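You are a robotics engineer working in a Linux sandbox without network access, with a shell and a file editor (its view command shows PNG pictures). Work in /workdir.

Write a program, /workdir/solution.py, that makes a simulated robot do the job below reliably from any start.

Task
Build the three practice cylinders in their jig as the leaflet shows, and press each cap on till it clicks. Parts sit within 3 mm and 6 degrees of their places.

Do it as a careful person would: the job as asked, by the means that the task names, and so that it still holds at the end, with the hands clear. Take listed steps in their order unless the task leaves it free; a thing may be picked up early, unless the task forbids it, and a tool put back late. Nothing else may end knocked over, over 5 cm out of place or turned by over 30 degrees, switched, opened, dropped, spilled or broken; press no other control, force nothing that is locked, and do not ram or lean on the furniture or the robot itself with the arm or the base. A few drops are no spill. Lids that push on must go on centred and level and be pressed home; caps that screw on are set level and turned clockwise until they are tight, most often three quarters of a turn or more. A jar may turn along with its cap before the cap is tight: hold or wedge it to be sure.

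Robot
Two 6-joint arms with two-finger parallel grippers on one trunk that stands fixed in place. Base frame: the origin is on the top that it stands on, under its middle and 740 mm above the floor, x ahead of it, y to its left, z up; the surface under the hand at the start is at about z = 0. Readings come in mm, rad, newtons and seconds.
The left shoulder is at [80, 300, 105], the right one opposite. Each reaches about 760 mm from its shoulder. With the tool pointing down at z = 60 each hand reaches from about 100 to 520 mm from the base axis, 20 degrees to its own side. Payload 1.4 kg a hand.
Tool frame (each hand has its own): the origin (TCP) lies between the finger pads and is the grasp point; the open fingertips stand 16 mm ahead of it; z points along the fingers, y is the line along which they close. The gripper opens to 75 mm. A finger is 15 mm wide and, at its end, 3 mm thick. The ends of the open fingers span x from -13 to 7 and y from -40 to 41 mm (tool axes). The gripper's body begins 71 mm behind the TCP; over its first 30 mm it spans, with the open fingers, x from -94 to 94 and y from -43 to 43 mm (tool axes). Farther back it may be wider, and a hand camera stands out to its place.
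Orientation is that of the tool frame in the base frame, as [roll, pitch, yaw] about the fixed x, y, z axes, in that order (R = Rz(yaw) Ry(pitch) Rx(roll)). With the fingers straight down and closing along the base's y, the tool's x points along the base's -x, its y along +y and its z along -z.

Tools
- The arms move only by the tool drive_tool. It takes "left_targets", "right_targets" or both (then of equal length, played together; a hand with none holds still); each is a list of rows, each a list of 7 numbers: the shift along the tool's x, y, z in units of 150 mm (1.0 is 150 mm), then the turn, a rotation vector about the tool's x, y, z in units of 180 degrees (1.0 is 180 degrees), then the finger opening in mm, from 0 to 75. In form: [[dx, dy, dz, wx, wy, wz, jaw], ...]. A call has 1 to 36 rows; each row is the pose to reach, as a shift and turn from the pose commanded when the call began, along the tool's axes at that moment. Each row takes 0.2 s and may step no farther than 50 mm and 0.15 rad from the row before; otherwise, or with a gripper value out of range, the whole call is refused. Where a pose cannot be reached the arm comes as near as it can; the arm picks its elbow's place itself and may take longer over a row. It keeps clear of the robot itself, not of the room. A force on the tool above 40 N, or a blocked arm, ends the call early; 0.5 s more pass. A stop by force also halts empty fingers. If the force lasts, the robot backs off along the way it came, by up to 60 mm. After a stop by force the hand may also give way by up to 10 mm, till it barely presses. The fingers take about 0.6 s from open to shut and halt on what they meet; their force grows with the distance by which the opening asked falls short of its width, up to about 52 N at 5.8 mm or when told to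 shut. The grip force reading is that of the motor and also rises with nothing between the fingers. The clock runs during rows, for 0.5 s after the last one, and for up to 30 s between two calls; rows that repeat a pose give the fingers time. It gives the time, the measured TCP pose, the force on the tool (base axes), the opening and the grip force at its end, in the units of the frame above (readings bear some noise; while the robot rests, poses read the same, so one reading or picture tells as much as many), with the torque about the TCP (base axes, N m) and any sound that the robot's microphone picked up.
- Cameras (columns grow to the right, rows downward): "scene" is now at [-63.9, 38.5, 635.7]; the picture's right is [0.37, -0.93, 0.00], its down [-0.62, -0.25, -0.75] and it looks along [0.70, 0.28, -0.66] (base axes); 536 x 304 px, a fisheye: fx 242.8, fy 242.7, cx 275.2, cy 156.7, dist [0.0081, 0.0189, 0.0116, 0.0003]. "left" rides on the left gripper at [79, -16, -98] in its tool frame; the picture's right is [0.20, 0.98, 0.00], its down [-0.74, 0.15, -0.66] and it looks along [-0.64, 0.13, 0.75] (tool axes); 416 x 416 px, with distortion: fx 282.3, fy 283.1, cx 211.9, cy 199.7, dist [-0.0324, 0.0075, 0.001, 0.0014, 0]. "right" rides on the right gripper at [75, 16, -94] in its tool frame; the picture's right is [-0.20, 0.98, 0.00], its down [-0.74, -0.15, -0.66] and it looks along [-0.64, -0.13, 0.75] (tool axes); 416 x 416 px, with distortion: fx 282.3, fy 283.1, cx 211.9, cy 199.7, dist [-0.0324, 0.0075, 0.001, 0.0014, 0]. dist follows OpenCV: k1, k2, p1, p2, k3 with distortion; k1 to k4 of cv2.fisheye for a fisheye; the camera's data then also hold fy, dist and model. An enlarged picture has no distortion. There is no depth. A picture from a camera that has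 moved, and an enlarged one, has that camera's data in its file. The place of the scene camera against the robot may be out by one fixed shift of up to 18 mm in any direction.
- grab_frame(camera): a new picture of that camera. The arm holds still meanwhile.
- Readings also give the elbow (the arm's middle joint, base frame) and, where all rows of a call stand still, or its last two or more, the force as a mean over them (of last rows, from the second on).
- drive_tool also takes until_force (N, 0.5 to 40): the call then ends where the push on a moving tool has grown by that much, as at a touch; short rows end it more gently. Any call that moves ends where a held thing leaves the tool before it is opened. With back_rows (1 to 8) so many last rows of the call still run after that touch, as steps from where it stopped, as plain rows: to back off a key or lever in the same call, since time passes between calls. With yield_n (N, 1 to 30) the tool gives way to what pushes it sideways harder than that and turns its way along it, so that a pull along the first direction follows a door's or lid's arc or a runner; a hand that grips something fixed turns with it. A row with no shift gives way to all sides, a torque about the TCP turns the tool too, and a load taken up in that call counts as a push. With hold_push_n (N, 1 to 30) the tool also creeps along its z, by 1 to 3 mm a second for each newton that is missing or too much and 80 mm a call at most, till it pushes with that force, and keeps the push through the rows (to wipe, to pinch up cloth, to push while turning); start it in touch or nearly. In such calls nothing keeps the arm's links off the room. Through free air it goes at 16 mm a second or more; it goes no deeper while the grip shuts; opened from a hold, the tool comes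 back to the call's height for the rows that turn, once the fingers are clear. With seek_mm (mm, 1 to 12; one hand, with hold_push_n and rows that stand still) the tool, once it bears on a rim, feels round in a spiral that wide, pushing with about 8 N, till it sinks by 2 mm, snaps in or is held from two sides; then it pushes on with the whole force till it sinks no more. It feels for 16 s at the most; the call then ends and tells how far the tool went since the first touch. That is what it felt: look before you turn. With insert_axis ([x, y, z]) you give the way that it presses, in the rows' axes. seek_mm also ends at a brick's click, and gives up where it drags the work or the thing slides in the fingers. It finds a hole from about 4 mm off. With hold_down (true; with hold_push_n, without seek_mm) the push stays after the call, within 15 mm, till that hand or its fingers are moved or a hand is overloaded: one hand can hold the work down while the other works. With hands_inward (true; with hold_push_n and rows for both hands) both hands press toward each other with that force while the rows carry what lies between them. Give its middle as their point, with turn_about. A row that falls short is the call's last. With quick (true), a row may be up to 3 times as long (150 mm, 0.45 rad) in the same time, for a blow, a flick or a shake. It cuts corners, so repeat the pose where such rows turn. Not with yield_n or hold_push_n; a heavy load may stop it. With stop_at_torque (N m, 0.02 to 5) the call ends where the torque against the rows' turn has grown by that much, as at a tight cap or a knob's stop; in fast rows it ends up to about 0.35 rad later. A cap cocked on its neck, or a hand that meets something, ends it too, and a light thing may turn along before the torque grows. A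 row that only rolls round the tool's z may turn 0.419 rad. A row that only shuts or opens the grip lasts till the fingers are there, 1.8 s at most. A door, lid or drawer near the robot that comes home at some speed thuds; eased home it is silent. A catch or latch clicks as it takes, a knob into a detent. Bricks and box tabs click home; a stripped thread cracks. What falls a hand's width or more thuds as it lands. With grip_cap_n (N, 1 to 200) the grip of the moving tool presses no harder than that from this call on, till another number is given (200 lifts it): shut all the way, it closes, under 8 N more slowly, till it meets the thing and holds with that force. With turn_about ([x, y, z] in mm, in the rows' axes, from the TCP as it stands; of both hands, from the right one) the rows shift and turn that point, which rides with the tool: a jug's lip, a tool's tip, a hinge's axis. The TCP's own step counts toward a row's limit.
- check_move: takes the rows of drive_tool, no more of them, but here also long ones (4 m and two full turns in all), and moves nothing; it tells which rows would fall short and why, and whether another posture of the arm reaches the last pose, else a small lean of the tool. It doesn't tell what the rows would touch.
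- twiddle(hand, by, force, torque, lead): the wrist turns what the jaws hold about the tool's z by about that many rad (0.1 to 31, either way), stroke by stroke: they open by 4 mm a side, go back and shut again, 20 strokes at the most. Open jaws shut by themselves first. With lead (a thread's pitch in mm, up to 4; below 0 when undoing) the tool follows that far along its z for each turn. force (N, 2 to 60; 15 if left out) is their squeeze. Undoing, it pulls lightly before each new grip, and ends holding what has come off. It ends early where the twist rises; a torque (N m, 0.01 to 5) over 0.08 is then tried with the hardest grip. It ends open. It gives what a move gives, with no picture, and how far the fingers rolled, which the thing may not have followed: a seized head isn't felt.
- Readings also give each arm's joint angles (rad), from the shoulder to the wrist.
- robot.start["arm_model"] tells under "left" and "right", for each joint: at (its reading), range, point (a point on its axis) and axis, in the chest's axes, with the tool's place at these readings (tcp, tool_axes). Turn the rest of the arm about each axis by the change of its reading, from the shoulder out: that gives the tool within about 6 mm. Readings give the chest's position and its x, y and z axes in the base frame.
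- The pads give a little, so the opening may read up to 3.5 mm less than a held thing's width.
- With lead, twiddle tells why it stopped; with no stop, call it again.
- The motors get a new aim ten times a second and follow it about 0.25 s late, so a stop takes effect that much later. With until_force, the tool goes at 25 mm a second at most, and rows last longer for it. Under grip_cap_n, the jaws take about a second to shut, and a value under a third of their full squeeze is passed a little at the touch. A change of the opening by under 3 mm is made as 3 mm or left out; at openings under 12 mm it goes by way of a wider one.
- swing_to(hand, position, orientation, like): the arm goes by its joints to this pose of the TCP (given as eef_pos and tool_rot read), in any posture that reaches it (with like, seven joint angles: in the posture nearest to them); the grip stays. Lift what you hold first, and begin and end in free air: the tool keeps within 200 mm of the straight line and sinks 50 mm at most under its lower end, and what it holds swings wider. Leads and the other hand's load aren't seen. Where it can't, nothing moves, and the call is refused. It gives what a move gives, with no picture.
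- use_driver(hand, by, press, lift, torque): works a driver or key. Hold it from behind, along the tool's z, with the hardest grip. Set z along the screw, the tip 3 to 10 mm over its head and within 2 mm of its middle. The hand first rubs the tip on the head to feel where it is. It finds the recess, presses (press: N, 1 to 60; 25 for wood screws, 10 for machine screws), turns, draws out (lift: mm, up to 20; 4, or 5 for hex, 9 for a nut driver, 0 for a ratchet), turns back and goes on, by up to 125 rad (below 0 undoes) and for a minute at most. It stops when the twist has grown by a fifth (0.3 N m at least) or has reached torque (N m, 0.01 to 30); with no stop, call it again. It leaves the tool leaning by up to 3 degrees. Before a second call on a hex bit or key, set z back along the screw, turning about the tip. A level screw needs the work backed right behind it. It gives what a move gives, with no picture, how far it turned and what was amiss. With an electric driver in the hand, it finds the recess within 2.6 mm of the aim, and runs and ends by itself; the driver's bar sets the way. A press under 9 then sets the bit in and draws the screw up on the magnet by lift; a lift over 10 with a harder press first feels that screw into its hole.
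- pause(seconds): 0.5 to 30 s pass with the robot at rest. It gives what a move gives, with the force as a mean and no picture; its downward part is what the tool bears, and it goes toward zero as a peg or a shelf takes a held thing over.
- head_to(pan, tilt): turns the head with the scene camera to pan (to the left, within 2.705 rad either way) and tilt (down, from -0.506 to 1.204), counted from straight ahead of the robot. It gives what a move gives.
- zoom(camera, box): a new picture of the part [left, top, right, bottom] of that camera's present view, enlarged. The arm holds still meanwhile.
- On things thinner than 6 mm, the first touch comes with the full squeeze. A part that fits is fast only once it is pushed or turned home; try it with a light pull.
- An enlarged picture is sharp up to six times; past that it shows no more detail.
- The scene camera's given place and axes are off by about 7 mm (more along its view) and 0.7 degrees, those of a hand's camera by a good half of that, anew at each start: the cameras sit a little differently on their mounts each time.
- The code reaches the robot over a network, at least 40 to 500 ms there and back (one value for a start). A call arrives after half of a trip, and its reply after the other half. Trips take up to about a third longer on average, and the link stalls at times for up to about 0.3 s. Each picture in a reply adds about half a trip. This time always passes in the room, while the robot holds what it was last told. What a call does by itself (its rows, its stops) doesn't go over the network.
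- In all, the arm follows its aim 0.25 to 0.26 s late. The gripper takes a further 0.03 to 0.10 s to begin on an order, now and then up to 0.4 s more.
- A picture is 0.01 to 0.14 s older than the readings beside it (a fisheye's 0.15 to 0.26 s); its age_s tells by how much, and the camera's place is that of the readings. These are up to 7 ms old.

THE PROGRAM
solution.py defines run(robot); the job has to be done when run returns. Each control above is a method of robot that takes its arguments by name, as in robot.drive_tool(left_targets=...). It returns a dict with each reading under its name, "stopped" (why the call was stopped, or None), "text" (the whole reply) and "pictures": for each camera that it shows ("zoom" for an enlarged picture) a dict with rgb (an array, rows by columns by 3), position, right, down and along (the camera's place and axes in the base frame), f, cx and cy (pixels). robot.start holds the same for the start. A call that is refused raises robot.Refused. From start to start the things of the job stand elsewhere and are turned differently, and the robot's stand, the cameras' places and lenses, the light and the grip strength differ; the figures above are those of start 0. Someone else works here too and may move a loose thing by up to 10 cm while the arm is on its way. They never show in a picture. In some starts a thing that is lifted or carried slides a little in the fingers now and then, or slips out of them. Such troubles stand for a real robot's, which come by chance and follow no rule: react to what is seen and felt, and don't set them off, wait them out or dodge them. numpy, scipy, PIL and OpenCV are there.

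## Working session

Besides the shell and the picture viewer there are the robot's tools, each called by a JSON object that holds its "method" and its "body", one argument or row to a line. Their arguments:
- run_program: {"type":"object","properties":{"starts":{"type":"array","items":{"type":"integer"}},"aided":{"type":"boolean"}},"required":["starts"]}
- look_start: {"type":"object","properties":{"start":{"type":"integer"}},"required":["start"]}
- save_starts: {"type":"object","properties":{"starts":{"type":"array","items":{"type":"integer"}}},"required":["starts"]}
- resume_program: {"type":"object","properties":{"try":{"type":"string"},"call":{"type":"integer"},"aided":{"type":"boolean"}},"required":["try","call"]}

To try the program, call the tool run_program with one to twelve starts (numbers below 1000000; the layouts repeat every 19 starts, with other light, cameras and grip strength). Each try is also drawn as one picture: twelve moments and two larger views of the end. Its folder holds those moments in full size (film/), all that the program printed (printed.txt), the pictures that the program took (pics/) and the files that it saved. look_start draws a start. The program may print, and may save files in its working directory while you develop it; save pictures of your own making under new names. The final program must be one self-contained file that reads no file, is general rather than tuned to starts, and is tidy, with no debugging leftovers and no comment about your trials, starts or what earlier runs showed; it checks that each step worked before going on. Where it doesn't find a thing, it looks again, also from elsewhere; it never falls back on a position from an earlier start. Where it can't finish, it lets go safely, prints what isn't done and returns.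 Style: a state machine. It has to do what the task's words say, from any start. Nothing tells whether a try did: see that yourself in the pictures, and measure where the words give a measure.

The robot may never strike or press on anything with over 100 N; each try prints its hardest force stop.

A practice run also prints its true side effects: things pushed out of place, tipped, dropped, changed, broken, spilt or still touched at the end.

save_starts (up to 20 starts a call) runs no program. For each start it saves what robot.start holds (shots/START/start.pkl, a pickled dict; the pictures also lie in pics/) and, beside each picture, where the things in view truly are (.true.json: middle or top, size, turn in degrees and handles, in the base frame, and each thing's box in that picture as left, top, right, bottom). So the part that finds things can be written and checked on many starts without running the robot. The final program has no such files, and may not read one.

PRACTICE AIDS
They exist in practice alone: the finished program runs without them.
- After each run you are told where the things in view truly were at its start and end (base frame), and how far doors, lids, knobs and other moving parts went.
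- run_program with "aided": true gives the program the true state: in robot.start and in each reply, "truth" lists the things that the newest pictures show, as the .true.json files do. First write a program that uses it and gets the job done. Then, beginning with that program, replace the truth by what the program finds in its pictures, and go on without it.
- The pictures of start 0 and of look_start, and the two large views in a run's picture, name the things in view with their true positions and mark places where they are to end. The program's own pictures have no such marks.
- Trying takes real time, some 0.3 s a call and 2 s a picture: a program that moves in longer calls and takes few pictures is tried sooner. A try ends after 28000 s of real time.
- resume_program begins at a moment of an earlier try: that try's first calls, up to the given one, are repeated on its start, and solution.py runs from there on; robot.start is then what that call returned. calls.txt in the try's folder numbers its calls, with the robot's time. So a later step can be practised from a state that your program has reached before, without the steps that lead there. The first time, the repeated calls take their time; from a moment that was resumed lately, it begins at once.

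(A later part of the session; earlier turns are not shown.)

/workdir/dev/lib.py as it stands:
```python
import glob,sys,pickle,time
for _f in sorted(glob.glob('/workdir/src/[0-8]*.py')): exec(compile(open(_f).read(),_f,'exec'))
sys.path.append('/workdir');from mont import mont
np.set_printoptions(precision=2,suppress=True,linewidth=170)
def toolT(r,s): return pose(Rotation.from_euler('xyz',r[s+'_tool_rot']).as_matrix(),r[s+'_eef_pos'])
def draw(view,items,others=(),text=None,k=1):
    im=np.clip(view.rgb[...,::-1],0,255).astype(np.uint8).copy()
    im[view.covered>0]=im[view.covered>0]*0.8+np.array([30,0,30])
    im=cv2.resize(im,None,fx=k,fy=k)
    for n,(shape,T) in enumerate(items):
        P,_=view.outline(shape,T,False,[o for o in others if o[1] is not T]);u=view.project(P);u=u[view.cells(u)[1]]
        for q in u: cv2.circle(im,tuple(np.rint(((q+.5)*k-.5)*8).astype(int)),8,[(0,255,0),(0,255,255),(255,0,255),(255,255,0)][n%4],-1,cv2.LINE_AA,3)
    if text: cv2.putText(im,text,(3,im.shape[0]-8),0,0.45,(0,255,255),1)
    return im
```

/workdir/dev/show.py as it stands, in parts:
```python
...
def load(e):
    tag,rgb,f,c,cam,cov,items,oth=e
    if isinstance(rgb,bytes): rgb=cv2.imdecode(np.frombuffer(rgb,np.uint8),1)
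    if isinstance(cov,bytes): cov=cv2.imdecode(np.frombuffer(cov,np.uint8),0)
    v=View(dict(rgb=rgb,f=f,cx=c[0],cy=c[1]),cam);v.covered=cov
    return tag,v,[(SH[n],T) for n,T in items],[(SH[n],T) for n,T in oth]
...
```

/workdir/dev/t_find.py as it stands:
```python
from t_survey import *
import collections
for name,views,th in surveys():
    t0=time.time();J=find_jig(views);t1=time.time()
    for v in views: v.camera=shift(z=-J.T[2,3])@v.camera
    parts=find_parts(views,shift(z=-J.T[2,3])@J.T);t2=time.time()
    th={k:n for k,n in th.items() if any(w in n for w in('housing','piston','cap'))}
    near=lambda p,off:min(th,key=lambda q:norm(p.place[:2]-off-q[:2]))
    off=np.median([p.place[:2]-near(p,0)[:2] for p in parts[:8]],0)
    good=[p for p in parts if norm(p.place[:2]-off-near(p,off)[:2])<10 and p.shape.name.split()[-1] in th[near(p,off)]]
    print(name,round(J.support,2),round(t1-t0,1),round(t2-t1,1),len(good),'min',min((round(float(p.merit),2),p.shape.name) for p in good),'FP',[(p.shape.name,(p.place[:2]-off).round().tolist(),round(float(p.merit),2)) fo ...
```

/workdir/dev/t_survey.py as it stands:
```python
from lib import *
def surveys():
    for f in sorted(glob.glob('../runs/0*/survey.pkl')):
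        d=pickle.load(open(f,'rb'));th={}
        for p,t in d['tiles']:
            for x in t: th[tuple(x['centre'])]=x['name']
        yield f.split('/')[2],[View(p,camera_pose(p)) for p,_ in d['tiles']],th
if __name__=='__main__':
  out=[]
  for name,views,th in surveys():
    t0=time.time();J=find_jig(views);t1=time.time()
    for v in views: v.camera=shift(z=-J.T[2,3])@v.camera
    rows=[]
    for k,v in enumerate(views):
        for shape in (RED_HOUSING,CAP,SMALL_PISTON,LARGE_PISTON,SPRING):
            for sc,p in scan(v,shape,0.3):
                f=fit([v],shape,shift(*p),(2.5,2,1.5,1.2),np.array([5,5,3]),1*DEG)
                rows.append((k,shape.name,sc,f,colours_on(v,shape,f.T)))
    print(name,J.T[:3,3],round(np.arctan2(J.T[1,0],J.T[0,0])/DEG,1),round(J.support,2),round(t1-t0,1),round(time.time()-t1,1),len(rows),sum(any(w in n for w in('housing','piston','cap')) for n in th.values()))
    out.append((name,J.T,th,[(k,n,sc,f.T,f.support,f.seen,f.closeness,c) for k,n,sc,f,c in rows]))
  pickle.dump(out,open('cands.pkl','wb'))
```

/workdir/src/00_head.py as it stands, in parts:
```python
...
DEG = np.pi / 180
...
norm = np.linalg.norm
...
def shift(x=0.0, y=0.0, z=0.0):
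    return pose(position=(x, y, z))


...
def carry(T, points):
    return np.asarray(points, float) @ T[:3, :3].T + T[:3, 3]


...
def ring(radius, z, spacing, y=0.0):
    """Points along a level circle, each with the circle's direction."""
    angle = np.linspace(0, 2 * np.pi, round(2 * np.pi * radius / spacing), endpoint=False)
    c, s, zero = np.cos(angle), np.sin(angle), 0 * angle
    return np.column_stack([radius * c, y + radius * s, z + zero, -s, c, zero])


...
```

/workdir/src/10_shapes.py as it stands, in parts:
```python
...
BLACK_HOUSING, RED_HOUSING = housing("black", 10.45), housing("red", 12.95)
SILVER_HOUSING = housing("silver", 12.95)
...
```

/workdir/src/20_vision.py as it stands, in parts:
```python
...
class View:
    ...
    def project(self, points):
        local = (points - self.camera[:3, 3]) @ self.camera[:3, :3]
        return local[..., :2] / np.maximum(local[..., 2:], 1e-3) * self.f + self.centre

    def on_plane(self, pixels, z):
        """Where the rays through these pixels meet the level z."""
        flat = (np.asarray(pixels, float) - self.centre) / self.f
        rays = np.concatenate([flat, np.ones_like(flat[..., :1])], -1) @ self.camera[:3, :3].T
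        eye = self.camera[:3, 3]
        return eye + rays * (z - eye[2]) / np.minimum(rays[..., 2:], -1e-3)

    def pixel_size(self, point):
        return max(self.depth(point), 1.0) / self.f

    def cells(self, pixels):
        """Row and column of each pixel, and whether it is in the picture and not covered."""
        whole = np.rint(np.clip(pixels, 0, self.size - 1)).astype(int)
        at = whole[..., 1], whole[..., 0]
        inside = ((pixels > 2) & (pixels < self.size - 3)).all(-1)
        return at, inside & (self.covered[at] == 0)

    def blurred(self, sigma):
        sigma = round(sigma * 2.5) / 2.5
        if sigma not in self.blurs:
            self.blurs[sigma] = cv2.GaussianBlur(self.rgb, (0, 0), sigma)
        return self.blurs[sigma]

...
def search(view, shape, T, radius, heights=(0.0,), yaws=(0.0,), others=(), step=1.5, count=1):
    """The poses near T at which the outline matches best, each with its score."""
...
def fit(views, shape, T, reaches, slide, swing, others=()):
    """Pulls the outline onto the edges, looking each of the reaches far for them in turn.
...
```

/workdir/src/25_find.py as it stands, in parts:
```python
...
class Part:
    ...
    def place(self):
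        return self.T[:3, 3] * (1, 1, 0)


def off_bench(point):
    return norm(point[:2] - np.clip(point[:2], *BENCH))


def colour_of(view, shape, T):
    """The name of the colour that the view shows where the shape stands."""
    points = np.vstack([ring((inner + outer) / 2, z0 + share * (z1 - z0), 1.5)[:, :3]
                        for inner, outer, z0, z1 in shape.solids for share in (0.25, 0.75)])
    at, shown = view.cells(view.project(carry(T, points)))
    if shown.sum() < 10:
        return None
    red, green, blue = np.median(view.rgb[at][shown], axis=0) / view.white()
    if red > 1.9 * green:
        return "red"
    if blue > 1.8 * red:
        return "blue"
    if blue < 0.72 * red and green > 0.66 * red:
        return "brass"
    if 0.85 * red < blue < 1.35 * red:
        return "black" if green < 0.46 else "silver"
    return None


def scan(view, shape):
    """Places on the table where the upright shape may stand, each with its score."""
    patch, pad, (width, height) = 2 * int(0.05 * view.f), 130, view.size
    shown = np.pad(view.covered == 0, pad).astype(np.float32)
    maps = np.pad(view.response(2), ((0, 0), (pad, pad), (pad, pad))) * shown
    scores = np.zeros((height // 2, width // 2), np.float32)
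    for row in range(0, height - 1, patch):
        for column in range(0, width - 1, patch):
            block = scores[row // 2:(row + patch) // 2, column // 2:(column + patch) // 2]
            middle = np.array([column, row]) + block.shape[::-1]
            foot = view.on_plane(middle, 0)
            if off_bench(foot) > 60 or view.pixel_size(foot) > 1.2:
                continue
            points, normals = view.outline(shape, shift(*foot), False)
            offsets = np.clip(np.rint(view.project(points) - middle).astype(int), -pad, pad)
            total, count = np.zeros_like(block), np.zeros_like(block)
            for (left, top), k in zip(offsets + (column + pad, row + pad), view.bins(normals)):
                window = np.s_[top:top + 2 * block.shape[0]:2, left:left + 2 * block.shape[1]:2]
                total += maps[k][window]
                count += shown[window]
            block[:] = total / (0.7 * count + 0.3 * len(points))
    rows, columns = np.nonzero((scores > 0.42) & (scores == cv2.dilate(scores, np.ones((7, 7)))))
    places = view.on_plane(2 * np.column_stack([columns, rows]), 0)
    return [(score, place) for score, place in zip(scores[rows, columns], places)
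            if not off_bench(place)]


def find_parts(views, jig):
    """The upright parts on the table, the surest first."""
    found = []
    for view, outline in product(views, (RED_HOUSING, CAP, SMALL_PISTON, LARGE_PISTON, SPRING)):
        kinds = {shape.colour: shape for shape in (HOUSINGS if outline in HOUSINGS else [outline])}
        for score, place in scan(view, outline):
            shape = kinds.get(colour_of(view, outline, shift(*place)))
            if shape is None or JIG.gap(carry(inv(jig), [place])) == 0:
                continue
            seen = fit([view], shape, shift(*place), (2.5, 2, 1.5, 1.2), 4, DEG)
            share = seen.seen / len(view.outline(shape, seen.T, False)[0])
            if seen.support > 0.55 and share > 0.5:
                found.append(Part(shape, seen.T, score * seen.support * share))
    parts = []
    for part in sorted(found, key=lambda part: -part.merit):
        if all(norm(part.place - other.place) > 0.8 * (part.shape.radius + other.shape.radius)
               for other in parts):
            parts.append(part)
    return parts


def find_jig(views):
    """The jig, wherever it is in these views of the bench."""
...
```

View /workdir/pics/m.png

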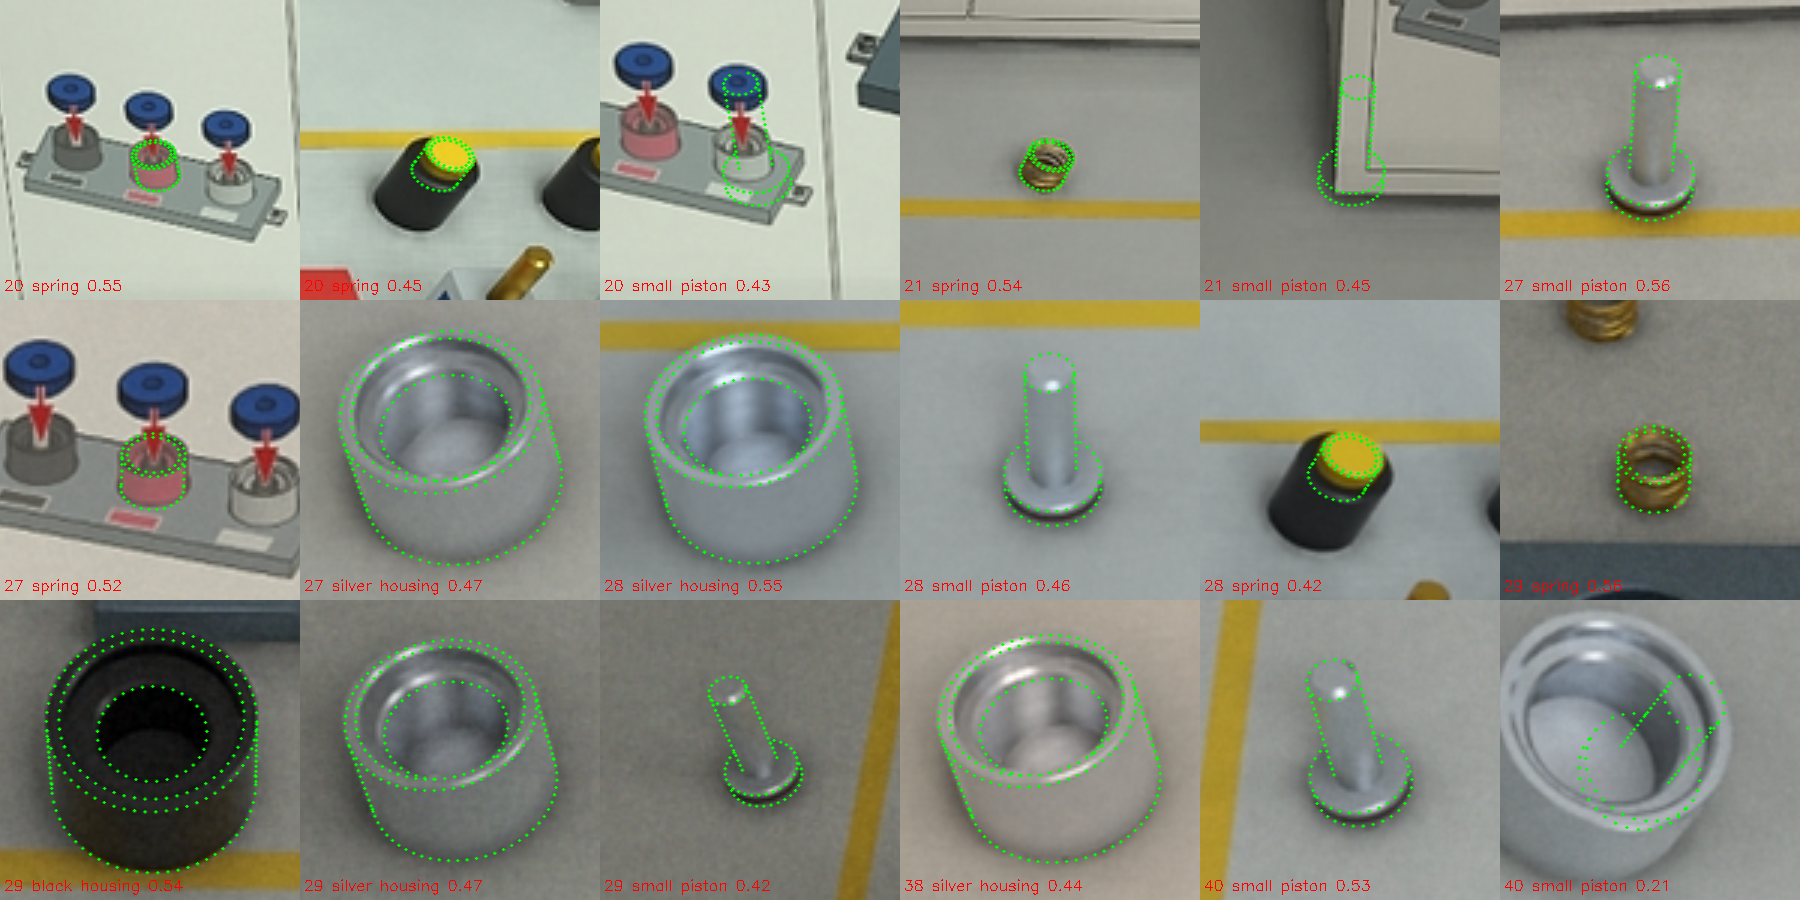

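```bash
cd /workdir/dev; cat > t_find3.py <<'E'
from t_survey import *
def table_around(view,shape,T,white):
    body=np.zeros_like(view.covered)
    pts=np.vstack([ring(o,z,4)[:,:3] for _,o,z0,z1 in shape.solids for z in (z0,z1)])
    hull=cv2.convexHull(view.project(carry(T,pts)).astype(np.int32));px=view.pixel_size(T[:3,3])
    cv2.polylines(body,[hull],True,1,int(24/px));cv2.polylines(body,[hull],True,0,int(8/px));cv2.fillConvexPoly(body,hull,0)
    c=view.blurred(1.2)[(body>0)&(view.covered==0)]/white
    return c
out=[]
for name,views,th in surveys():
    J=find_jig(views)
    for v in views: v.camera=shift(z=-J.T[2,3])@v.camera
    parts=find_parts(views,shift(z=-J.T[2,3])@J.T)
    th={k:n for k,n in th.items() if any(w in n for w in('housing','piston','cap'))}
    near=lambda p,off:min(th,key=lambda q:norm(p.place[:2]-off-q[:2]))
    off=np.median([p.place[:2]-near(p,0)[:2] for p in parts[:8]],0)
    for p in parts:
        good=norm(p.place[:2]-off-near(p,off)[:2])<10 and p.shape.name.split()[-1] in th[near(p,off)]
        v=max(views,key=lambda v:-abs(v.project(p.T[:3,3])-v.size/2).max())
        g=np.mgrid[0:536:8,0:536:8].reshape(2,-1).T;P=v.on_plane(g,0);ok=(P[:,0]>150)&(P[:,0]<520);s=v.rgb[g[ok,1],g[ok,0]];w=np.median(s[s.min(1)>=np.median(s.min(1))],0)
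        c=table_around(v,p.shape,p.T,w)
        out.append((name,p.shape.name,p.place[:2]-off,p.merit,good,c[::3],w))
    if name.endswith('40'):
        for v in views:
            T=shift(149+off[0],-183+off[1])
            if v.cells(v.project(T[:3,3]))[1]:
                sc,T=search(v,SILVER_HOUSING,T,8)[0];f=fit([v],SILVER_HOUSING,T,(2.5,2,1.5,1.2),4,DEG);print(sc,f.support,f.seen,colour_of(v,SILVER_HOUSING,T),v.project(T[:3,3]),[(round(s,2),p[:2].round()) for s,p in scan(v,RED_HOUSING) if norm(p-T[:3,3])<15])
pickle.dump(out,open('around.pkl','wb'))
E
python3 t_find3.py; cat > t_find4.py <<'E'
from lib import *
out=pickle.load(open('around.pkl','rb'))
def share(c):
    r,g,b=c.T
    return ((g>.5)&(g<1.07)&(abs(b/r-1)<.06)&(abs(g/r-1)<.05)).mean()
rows=[(share(c),n,s,p,m,good,np.median(c,0)) for n,s,p,m,good,c,w in out]
for r in sorted([r for r in rows if r[5]],key=lambda r:r[0])[:8]: print('TP',round(r[0],2),*r[1:4],round(r[4],2),r[6])
for r in sorted([r for r in rows if not r[5]],key=lambda r:-r[0]*r[4])[:12]: print('FP',round(r[0],2),*r[1:4],round(r[4],2),r[6])
print(np.percentile([r[0] for r in rows if r[5]],[0,1,5,25,50]),np.percentile([r[0] for r in rows if not r[5]],[50,75,95,100]))
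E
python3 t_find4.py
```

```text
0.7949631302445023 0.8604651162790697 215 silver [383.51 340.91] [(np.float32(0.79), array([ 135., -184.]))]
TP 0.47 011_start36 silver housing [259.88   3.2 ] 0.7 [0.88 0.87 0.72]
TP 0.5 009_start20 cap [262.08 -60.26] 0.87 [0.9  0.88 0.79]
TP 0.53 011_start39 cap [261.73 -59.09] 0.89 [0.91 0.89 0.8 ]
TP 0.55 009_start21 cap [ 264.52 -137.44] 0.8 [0.86 0.81 0.77]
TP 0.56 011_start40 cap [ 265.88 -137.78] 0.79 [0.9  0.86 0.84]
TP 0.58 010_start24 spring [276.73 -25.65] 0.74 [0.88 0.82 0.82]
TP 0.64 011_start39 spring [378.39 -87.63] 0.6 [0.91 0.91 0.91]
TP 0.64 009_start20 spring [379.24 -87.54] 0.65 [0.94 0.94 0.94]
FP 0.6 009_start20 spring [630.35 157.98] 0.55 [0.76 0.78 0.79]
FP 0.57 010_start27 spring [626.9  -22.74] 0.52 [0.78 0.8  0.82]
FP 0.82 009_start19 large piston [ 446.94 -500.67] 0.35 [0.94 0.93 0.92]
FP 0.81 009_start20 large piston [ 447.57 -492.86] 0.35 [0.96 0.95 0.94]
FP 0.63 009_start21 small piston [576.69 -60.13] 0.45 [0.89 0.89 0.89]
FP 0.57 010_start31 spring [641.35 244.56] 0.47 [0.86 0.88 0.9 ]
FP 0.75 009_start20 small piston [ 389.38 -537.04] 0.35 [0.88 0.88 0.89]
FP 0.83 011_start39 large piston [ 450.78 -500.34] 0.32 [0.95 0.94 0.94]
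FP 0.72 011_start38 small piston [ 560.25 -136.19] 0.37 [0.92 0.92 0.92]
FP 0.58 011_start39 spring [628.65 155.98] 0.45 [0.81 0.82 0.84]
FP 0.84 010_start33 large piston [ 454.18 -451.23] 0.3 [0.96 0.94 0.94]
FP 0.49 011_start37 spring [644.39 228.06] 0.52 [0.8  0.83 0.85]
[0.47 0.54 0.68 0.83 0.9 ] [0.56 0.66 0.81 0.85]
```

```bash
cd /workdir; python3 - <<'E'
s=open('src/25_find.py').read()
s=s.replace("green > 0.66 * red","green > 0.7 * red")
s=s.replace('''    """Places on the table where the upright shape may stand, each with its score."""''','''    """Places on the table where the upright shape may stand."""''')
s=s.replace('''    places = view.on_plane(2 * np.column_stack([columns, rows]), 0)
    return [(score, place) for score, place in zip(scores[rows, columns], places)
            if not off_bench(place)]
''','''    places = view.on_plane(2 * np.column_stack([columns, rows]), 0)
    return [place for place in places if not off_bench(place)]
''')
s=s.replace("for score, place in scan(view, outline):","for place in scan(view, outline):")
s=s.replace('''            seen = fit([view], shape, shift(*place), (2.5, 2, 1.5, 1.2), 4, DEG)
''','''            score, guess = search(view, shape, shift(*place), 4, step=1)[0]
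            seen = fit([view], shape, guess, (1.6, 1.4, 1.2), 4, DEG)
''')
open('src/25_find.py','w').write(s)
E
cd dev; python3 t_find.py | cut -c1-200
```

```text
009_start19 0.97 4.7 5.3 12 min (0.56, 'spring') FP [('spring', [463.0, -515.0], 0.41), ('small piston', [560.0, -140.0], 0.34), ('small piston', [579.0, 269.0], 0.32), ('small piston', [638.0, 201.0]
009_start20 0.97 3.6 5.3 12 min (0.61, 'silver housing') FP [('spring', [466.0, -510.0], 0.41), ('small piston', [616.0, 129.0], 0.38), ('small piston', [556.0, 200.0], 0.32), ('small piston', [548.0,
009_start21 0.96 3.5 4.9 12 min (0.47, 'spring') FP [('small piston', [635.0, -152.0], 0.34), ('small piston', [630.0, -472.0], 0.33)]
010_start22 0.96 6.3 5.1 12 min (0.48, 'spring') FP []
010_start23 0.97 4.5 4.4 12 min (0.51, 'silver housing') FP [('small piston', [572.0, 81.0], 0.31)]
010_start24 0.95 5.1 5.0 12 min (0.58, 'silver housing') FP [('spring', [461.0, -514.0], 0.36), ('small piston', [385.0, -484.0], 0.18)]
010_start25 0.95 5.0 4.4 12 min (0.44, 'silver housing') FP [('small piston', [578.0, 60.0], 0.33)]
010_start26 0.97 5.0 5.2 12 min (0.55, 'silver housing') FP [('spring', [465.0, -474.0], 0.36), ('spring', [465.0, -412.0], 0.35), ('small piston', [567.0, 206.0], 0.31), ('small piston', [381.0, -502
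010_start27 0.97 5.3 5.8 12 min (0.42, 'silver housing') FP [('small piston', [550.0, 34.0], 0.36)]
010_start28 0.96 6.7 5.9 12 min (0.41, 'small piston') FP [('spring', [412.0, -427.0], 0.39), ('spring', [412.0, -364.0], 0.37), ('spring', [412.0, -491.0], 0.34), ('small piston', [344.0, -418.0], 0.
010_start29 0.96 4.9 4.2 12 min (0.33, 'small piston') FP [('small piston', [580.0, 58.0], 0.29), ('small piston', [616.0, -337.0], 0.22)]
010_start30 0.97 4.9 5.3 12 min (0.61, 'small piston') FP [('small piston', [604.0, 101.0], 0.32), ('small piston', [595.0, -275.0], 0.28)]
010_start31 0.99 5.0 5.0 12 min (0.49, 'small piston') FP [('spring', [458.0, -468.0], 0.38), ('spring', [459.0, -407.0], 0.35), ('spring', [457.0, -528.0], 0.32), ('small piston', [560.0, 277.0], 0.3
010_start32 0.96 4.9 5.7 12 min (0.5, 'silver housing') FP [('small piston', [561.0, 222.0], 0.32), ('small piston', [650.0, -60.0], 0.14)]
010_start33 0.98 5.0 6.3 12 min (0.47, 'small piston') FP [('spring', [471.0, -465.0], 0.36)]
011_start34 0.98 6.5 6.6 12 min (0.62, 'spring') FP [('small piston', [537.0, -101.0], 0.36), ('spring', [463.0, -409.0], 0.36), ('spring', [463.0, -470.0], 0.34)]
011_start35 0.98 6.5 6.8 12 min (0.49, 'small piston') FP [('spring', [462.0, -358.0], 0.33), ('spring', [461.0, -419.0], 0.32), ('small piston', [632.0, 265.0], 0.31), ('small piston', [583.0, -83.0]
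011_start36 0.94 6.6 7.7 12 min (0.62, 'spring') FP [('spring', [465.0, -514.0], 0.39), ('small piston', [645.0, 80.0], 0.31), ('small piston', [638.0, 107.0], 0.28), ('small piston', [630.0, -121.0],
011_start37 0.98 5.5 5.3 12 min (0.54, 'silver housing') FP [('spring', [460.0, -410.0], 0.36), ('spring', [459.0, -471.0], 0.35), ('small piston', [630.0, 198.0], 0.31), ('small piston', [565.0, 264.
011_start38 0.94 4.9 6.9 12 min (0.4, 'silver housing') FP [('small piston', [562.0, -137.0], 0.34), ('small piston', [642.0, 207.0], 0.18), ('small piston', [375.0, -536.0], 0.16)]
011_start39 0.94 5.1 6.1 12 min (0.51, 'silver housing') FP [('small piston', [390.0, -487.0], 0.21), ('small piston', [562.0, -65.0], 0.14)]
011_start40 0.93 6.0 5.2 12 min (0.45, 'small piston') FP [('small piston', [571.0, -56.0], 0.31)]
```

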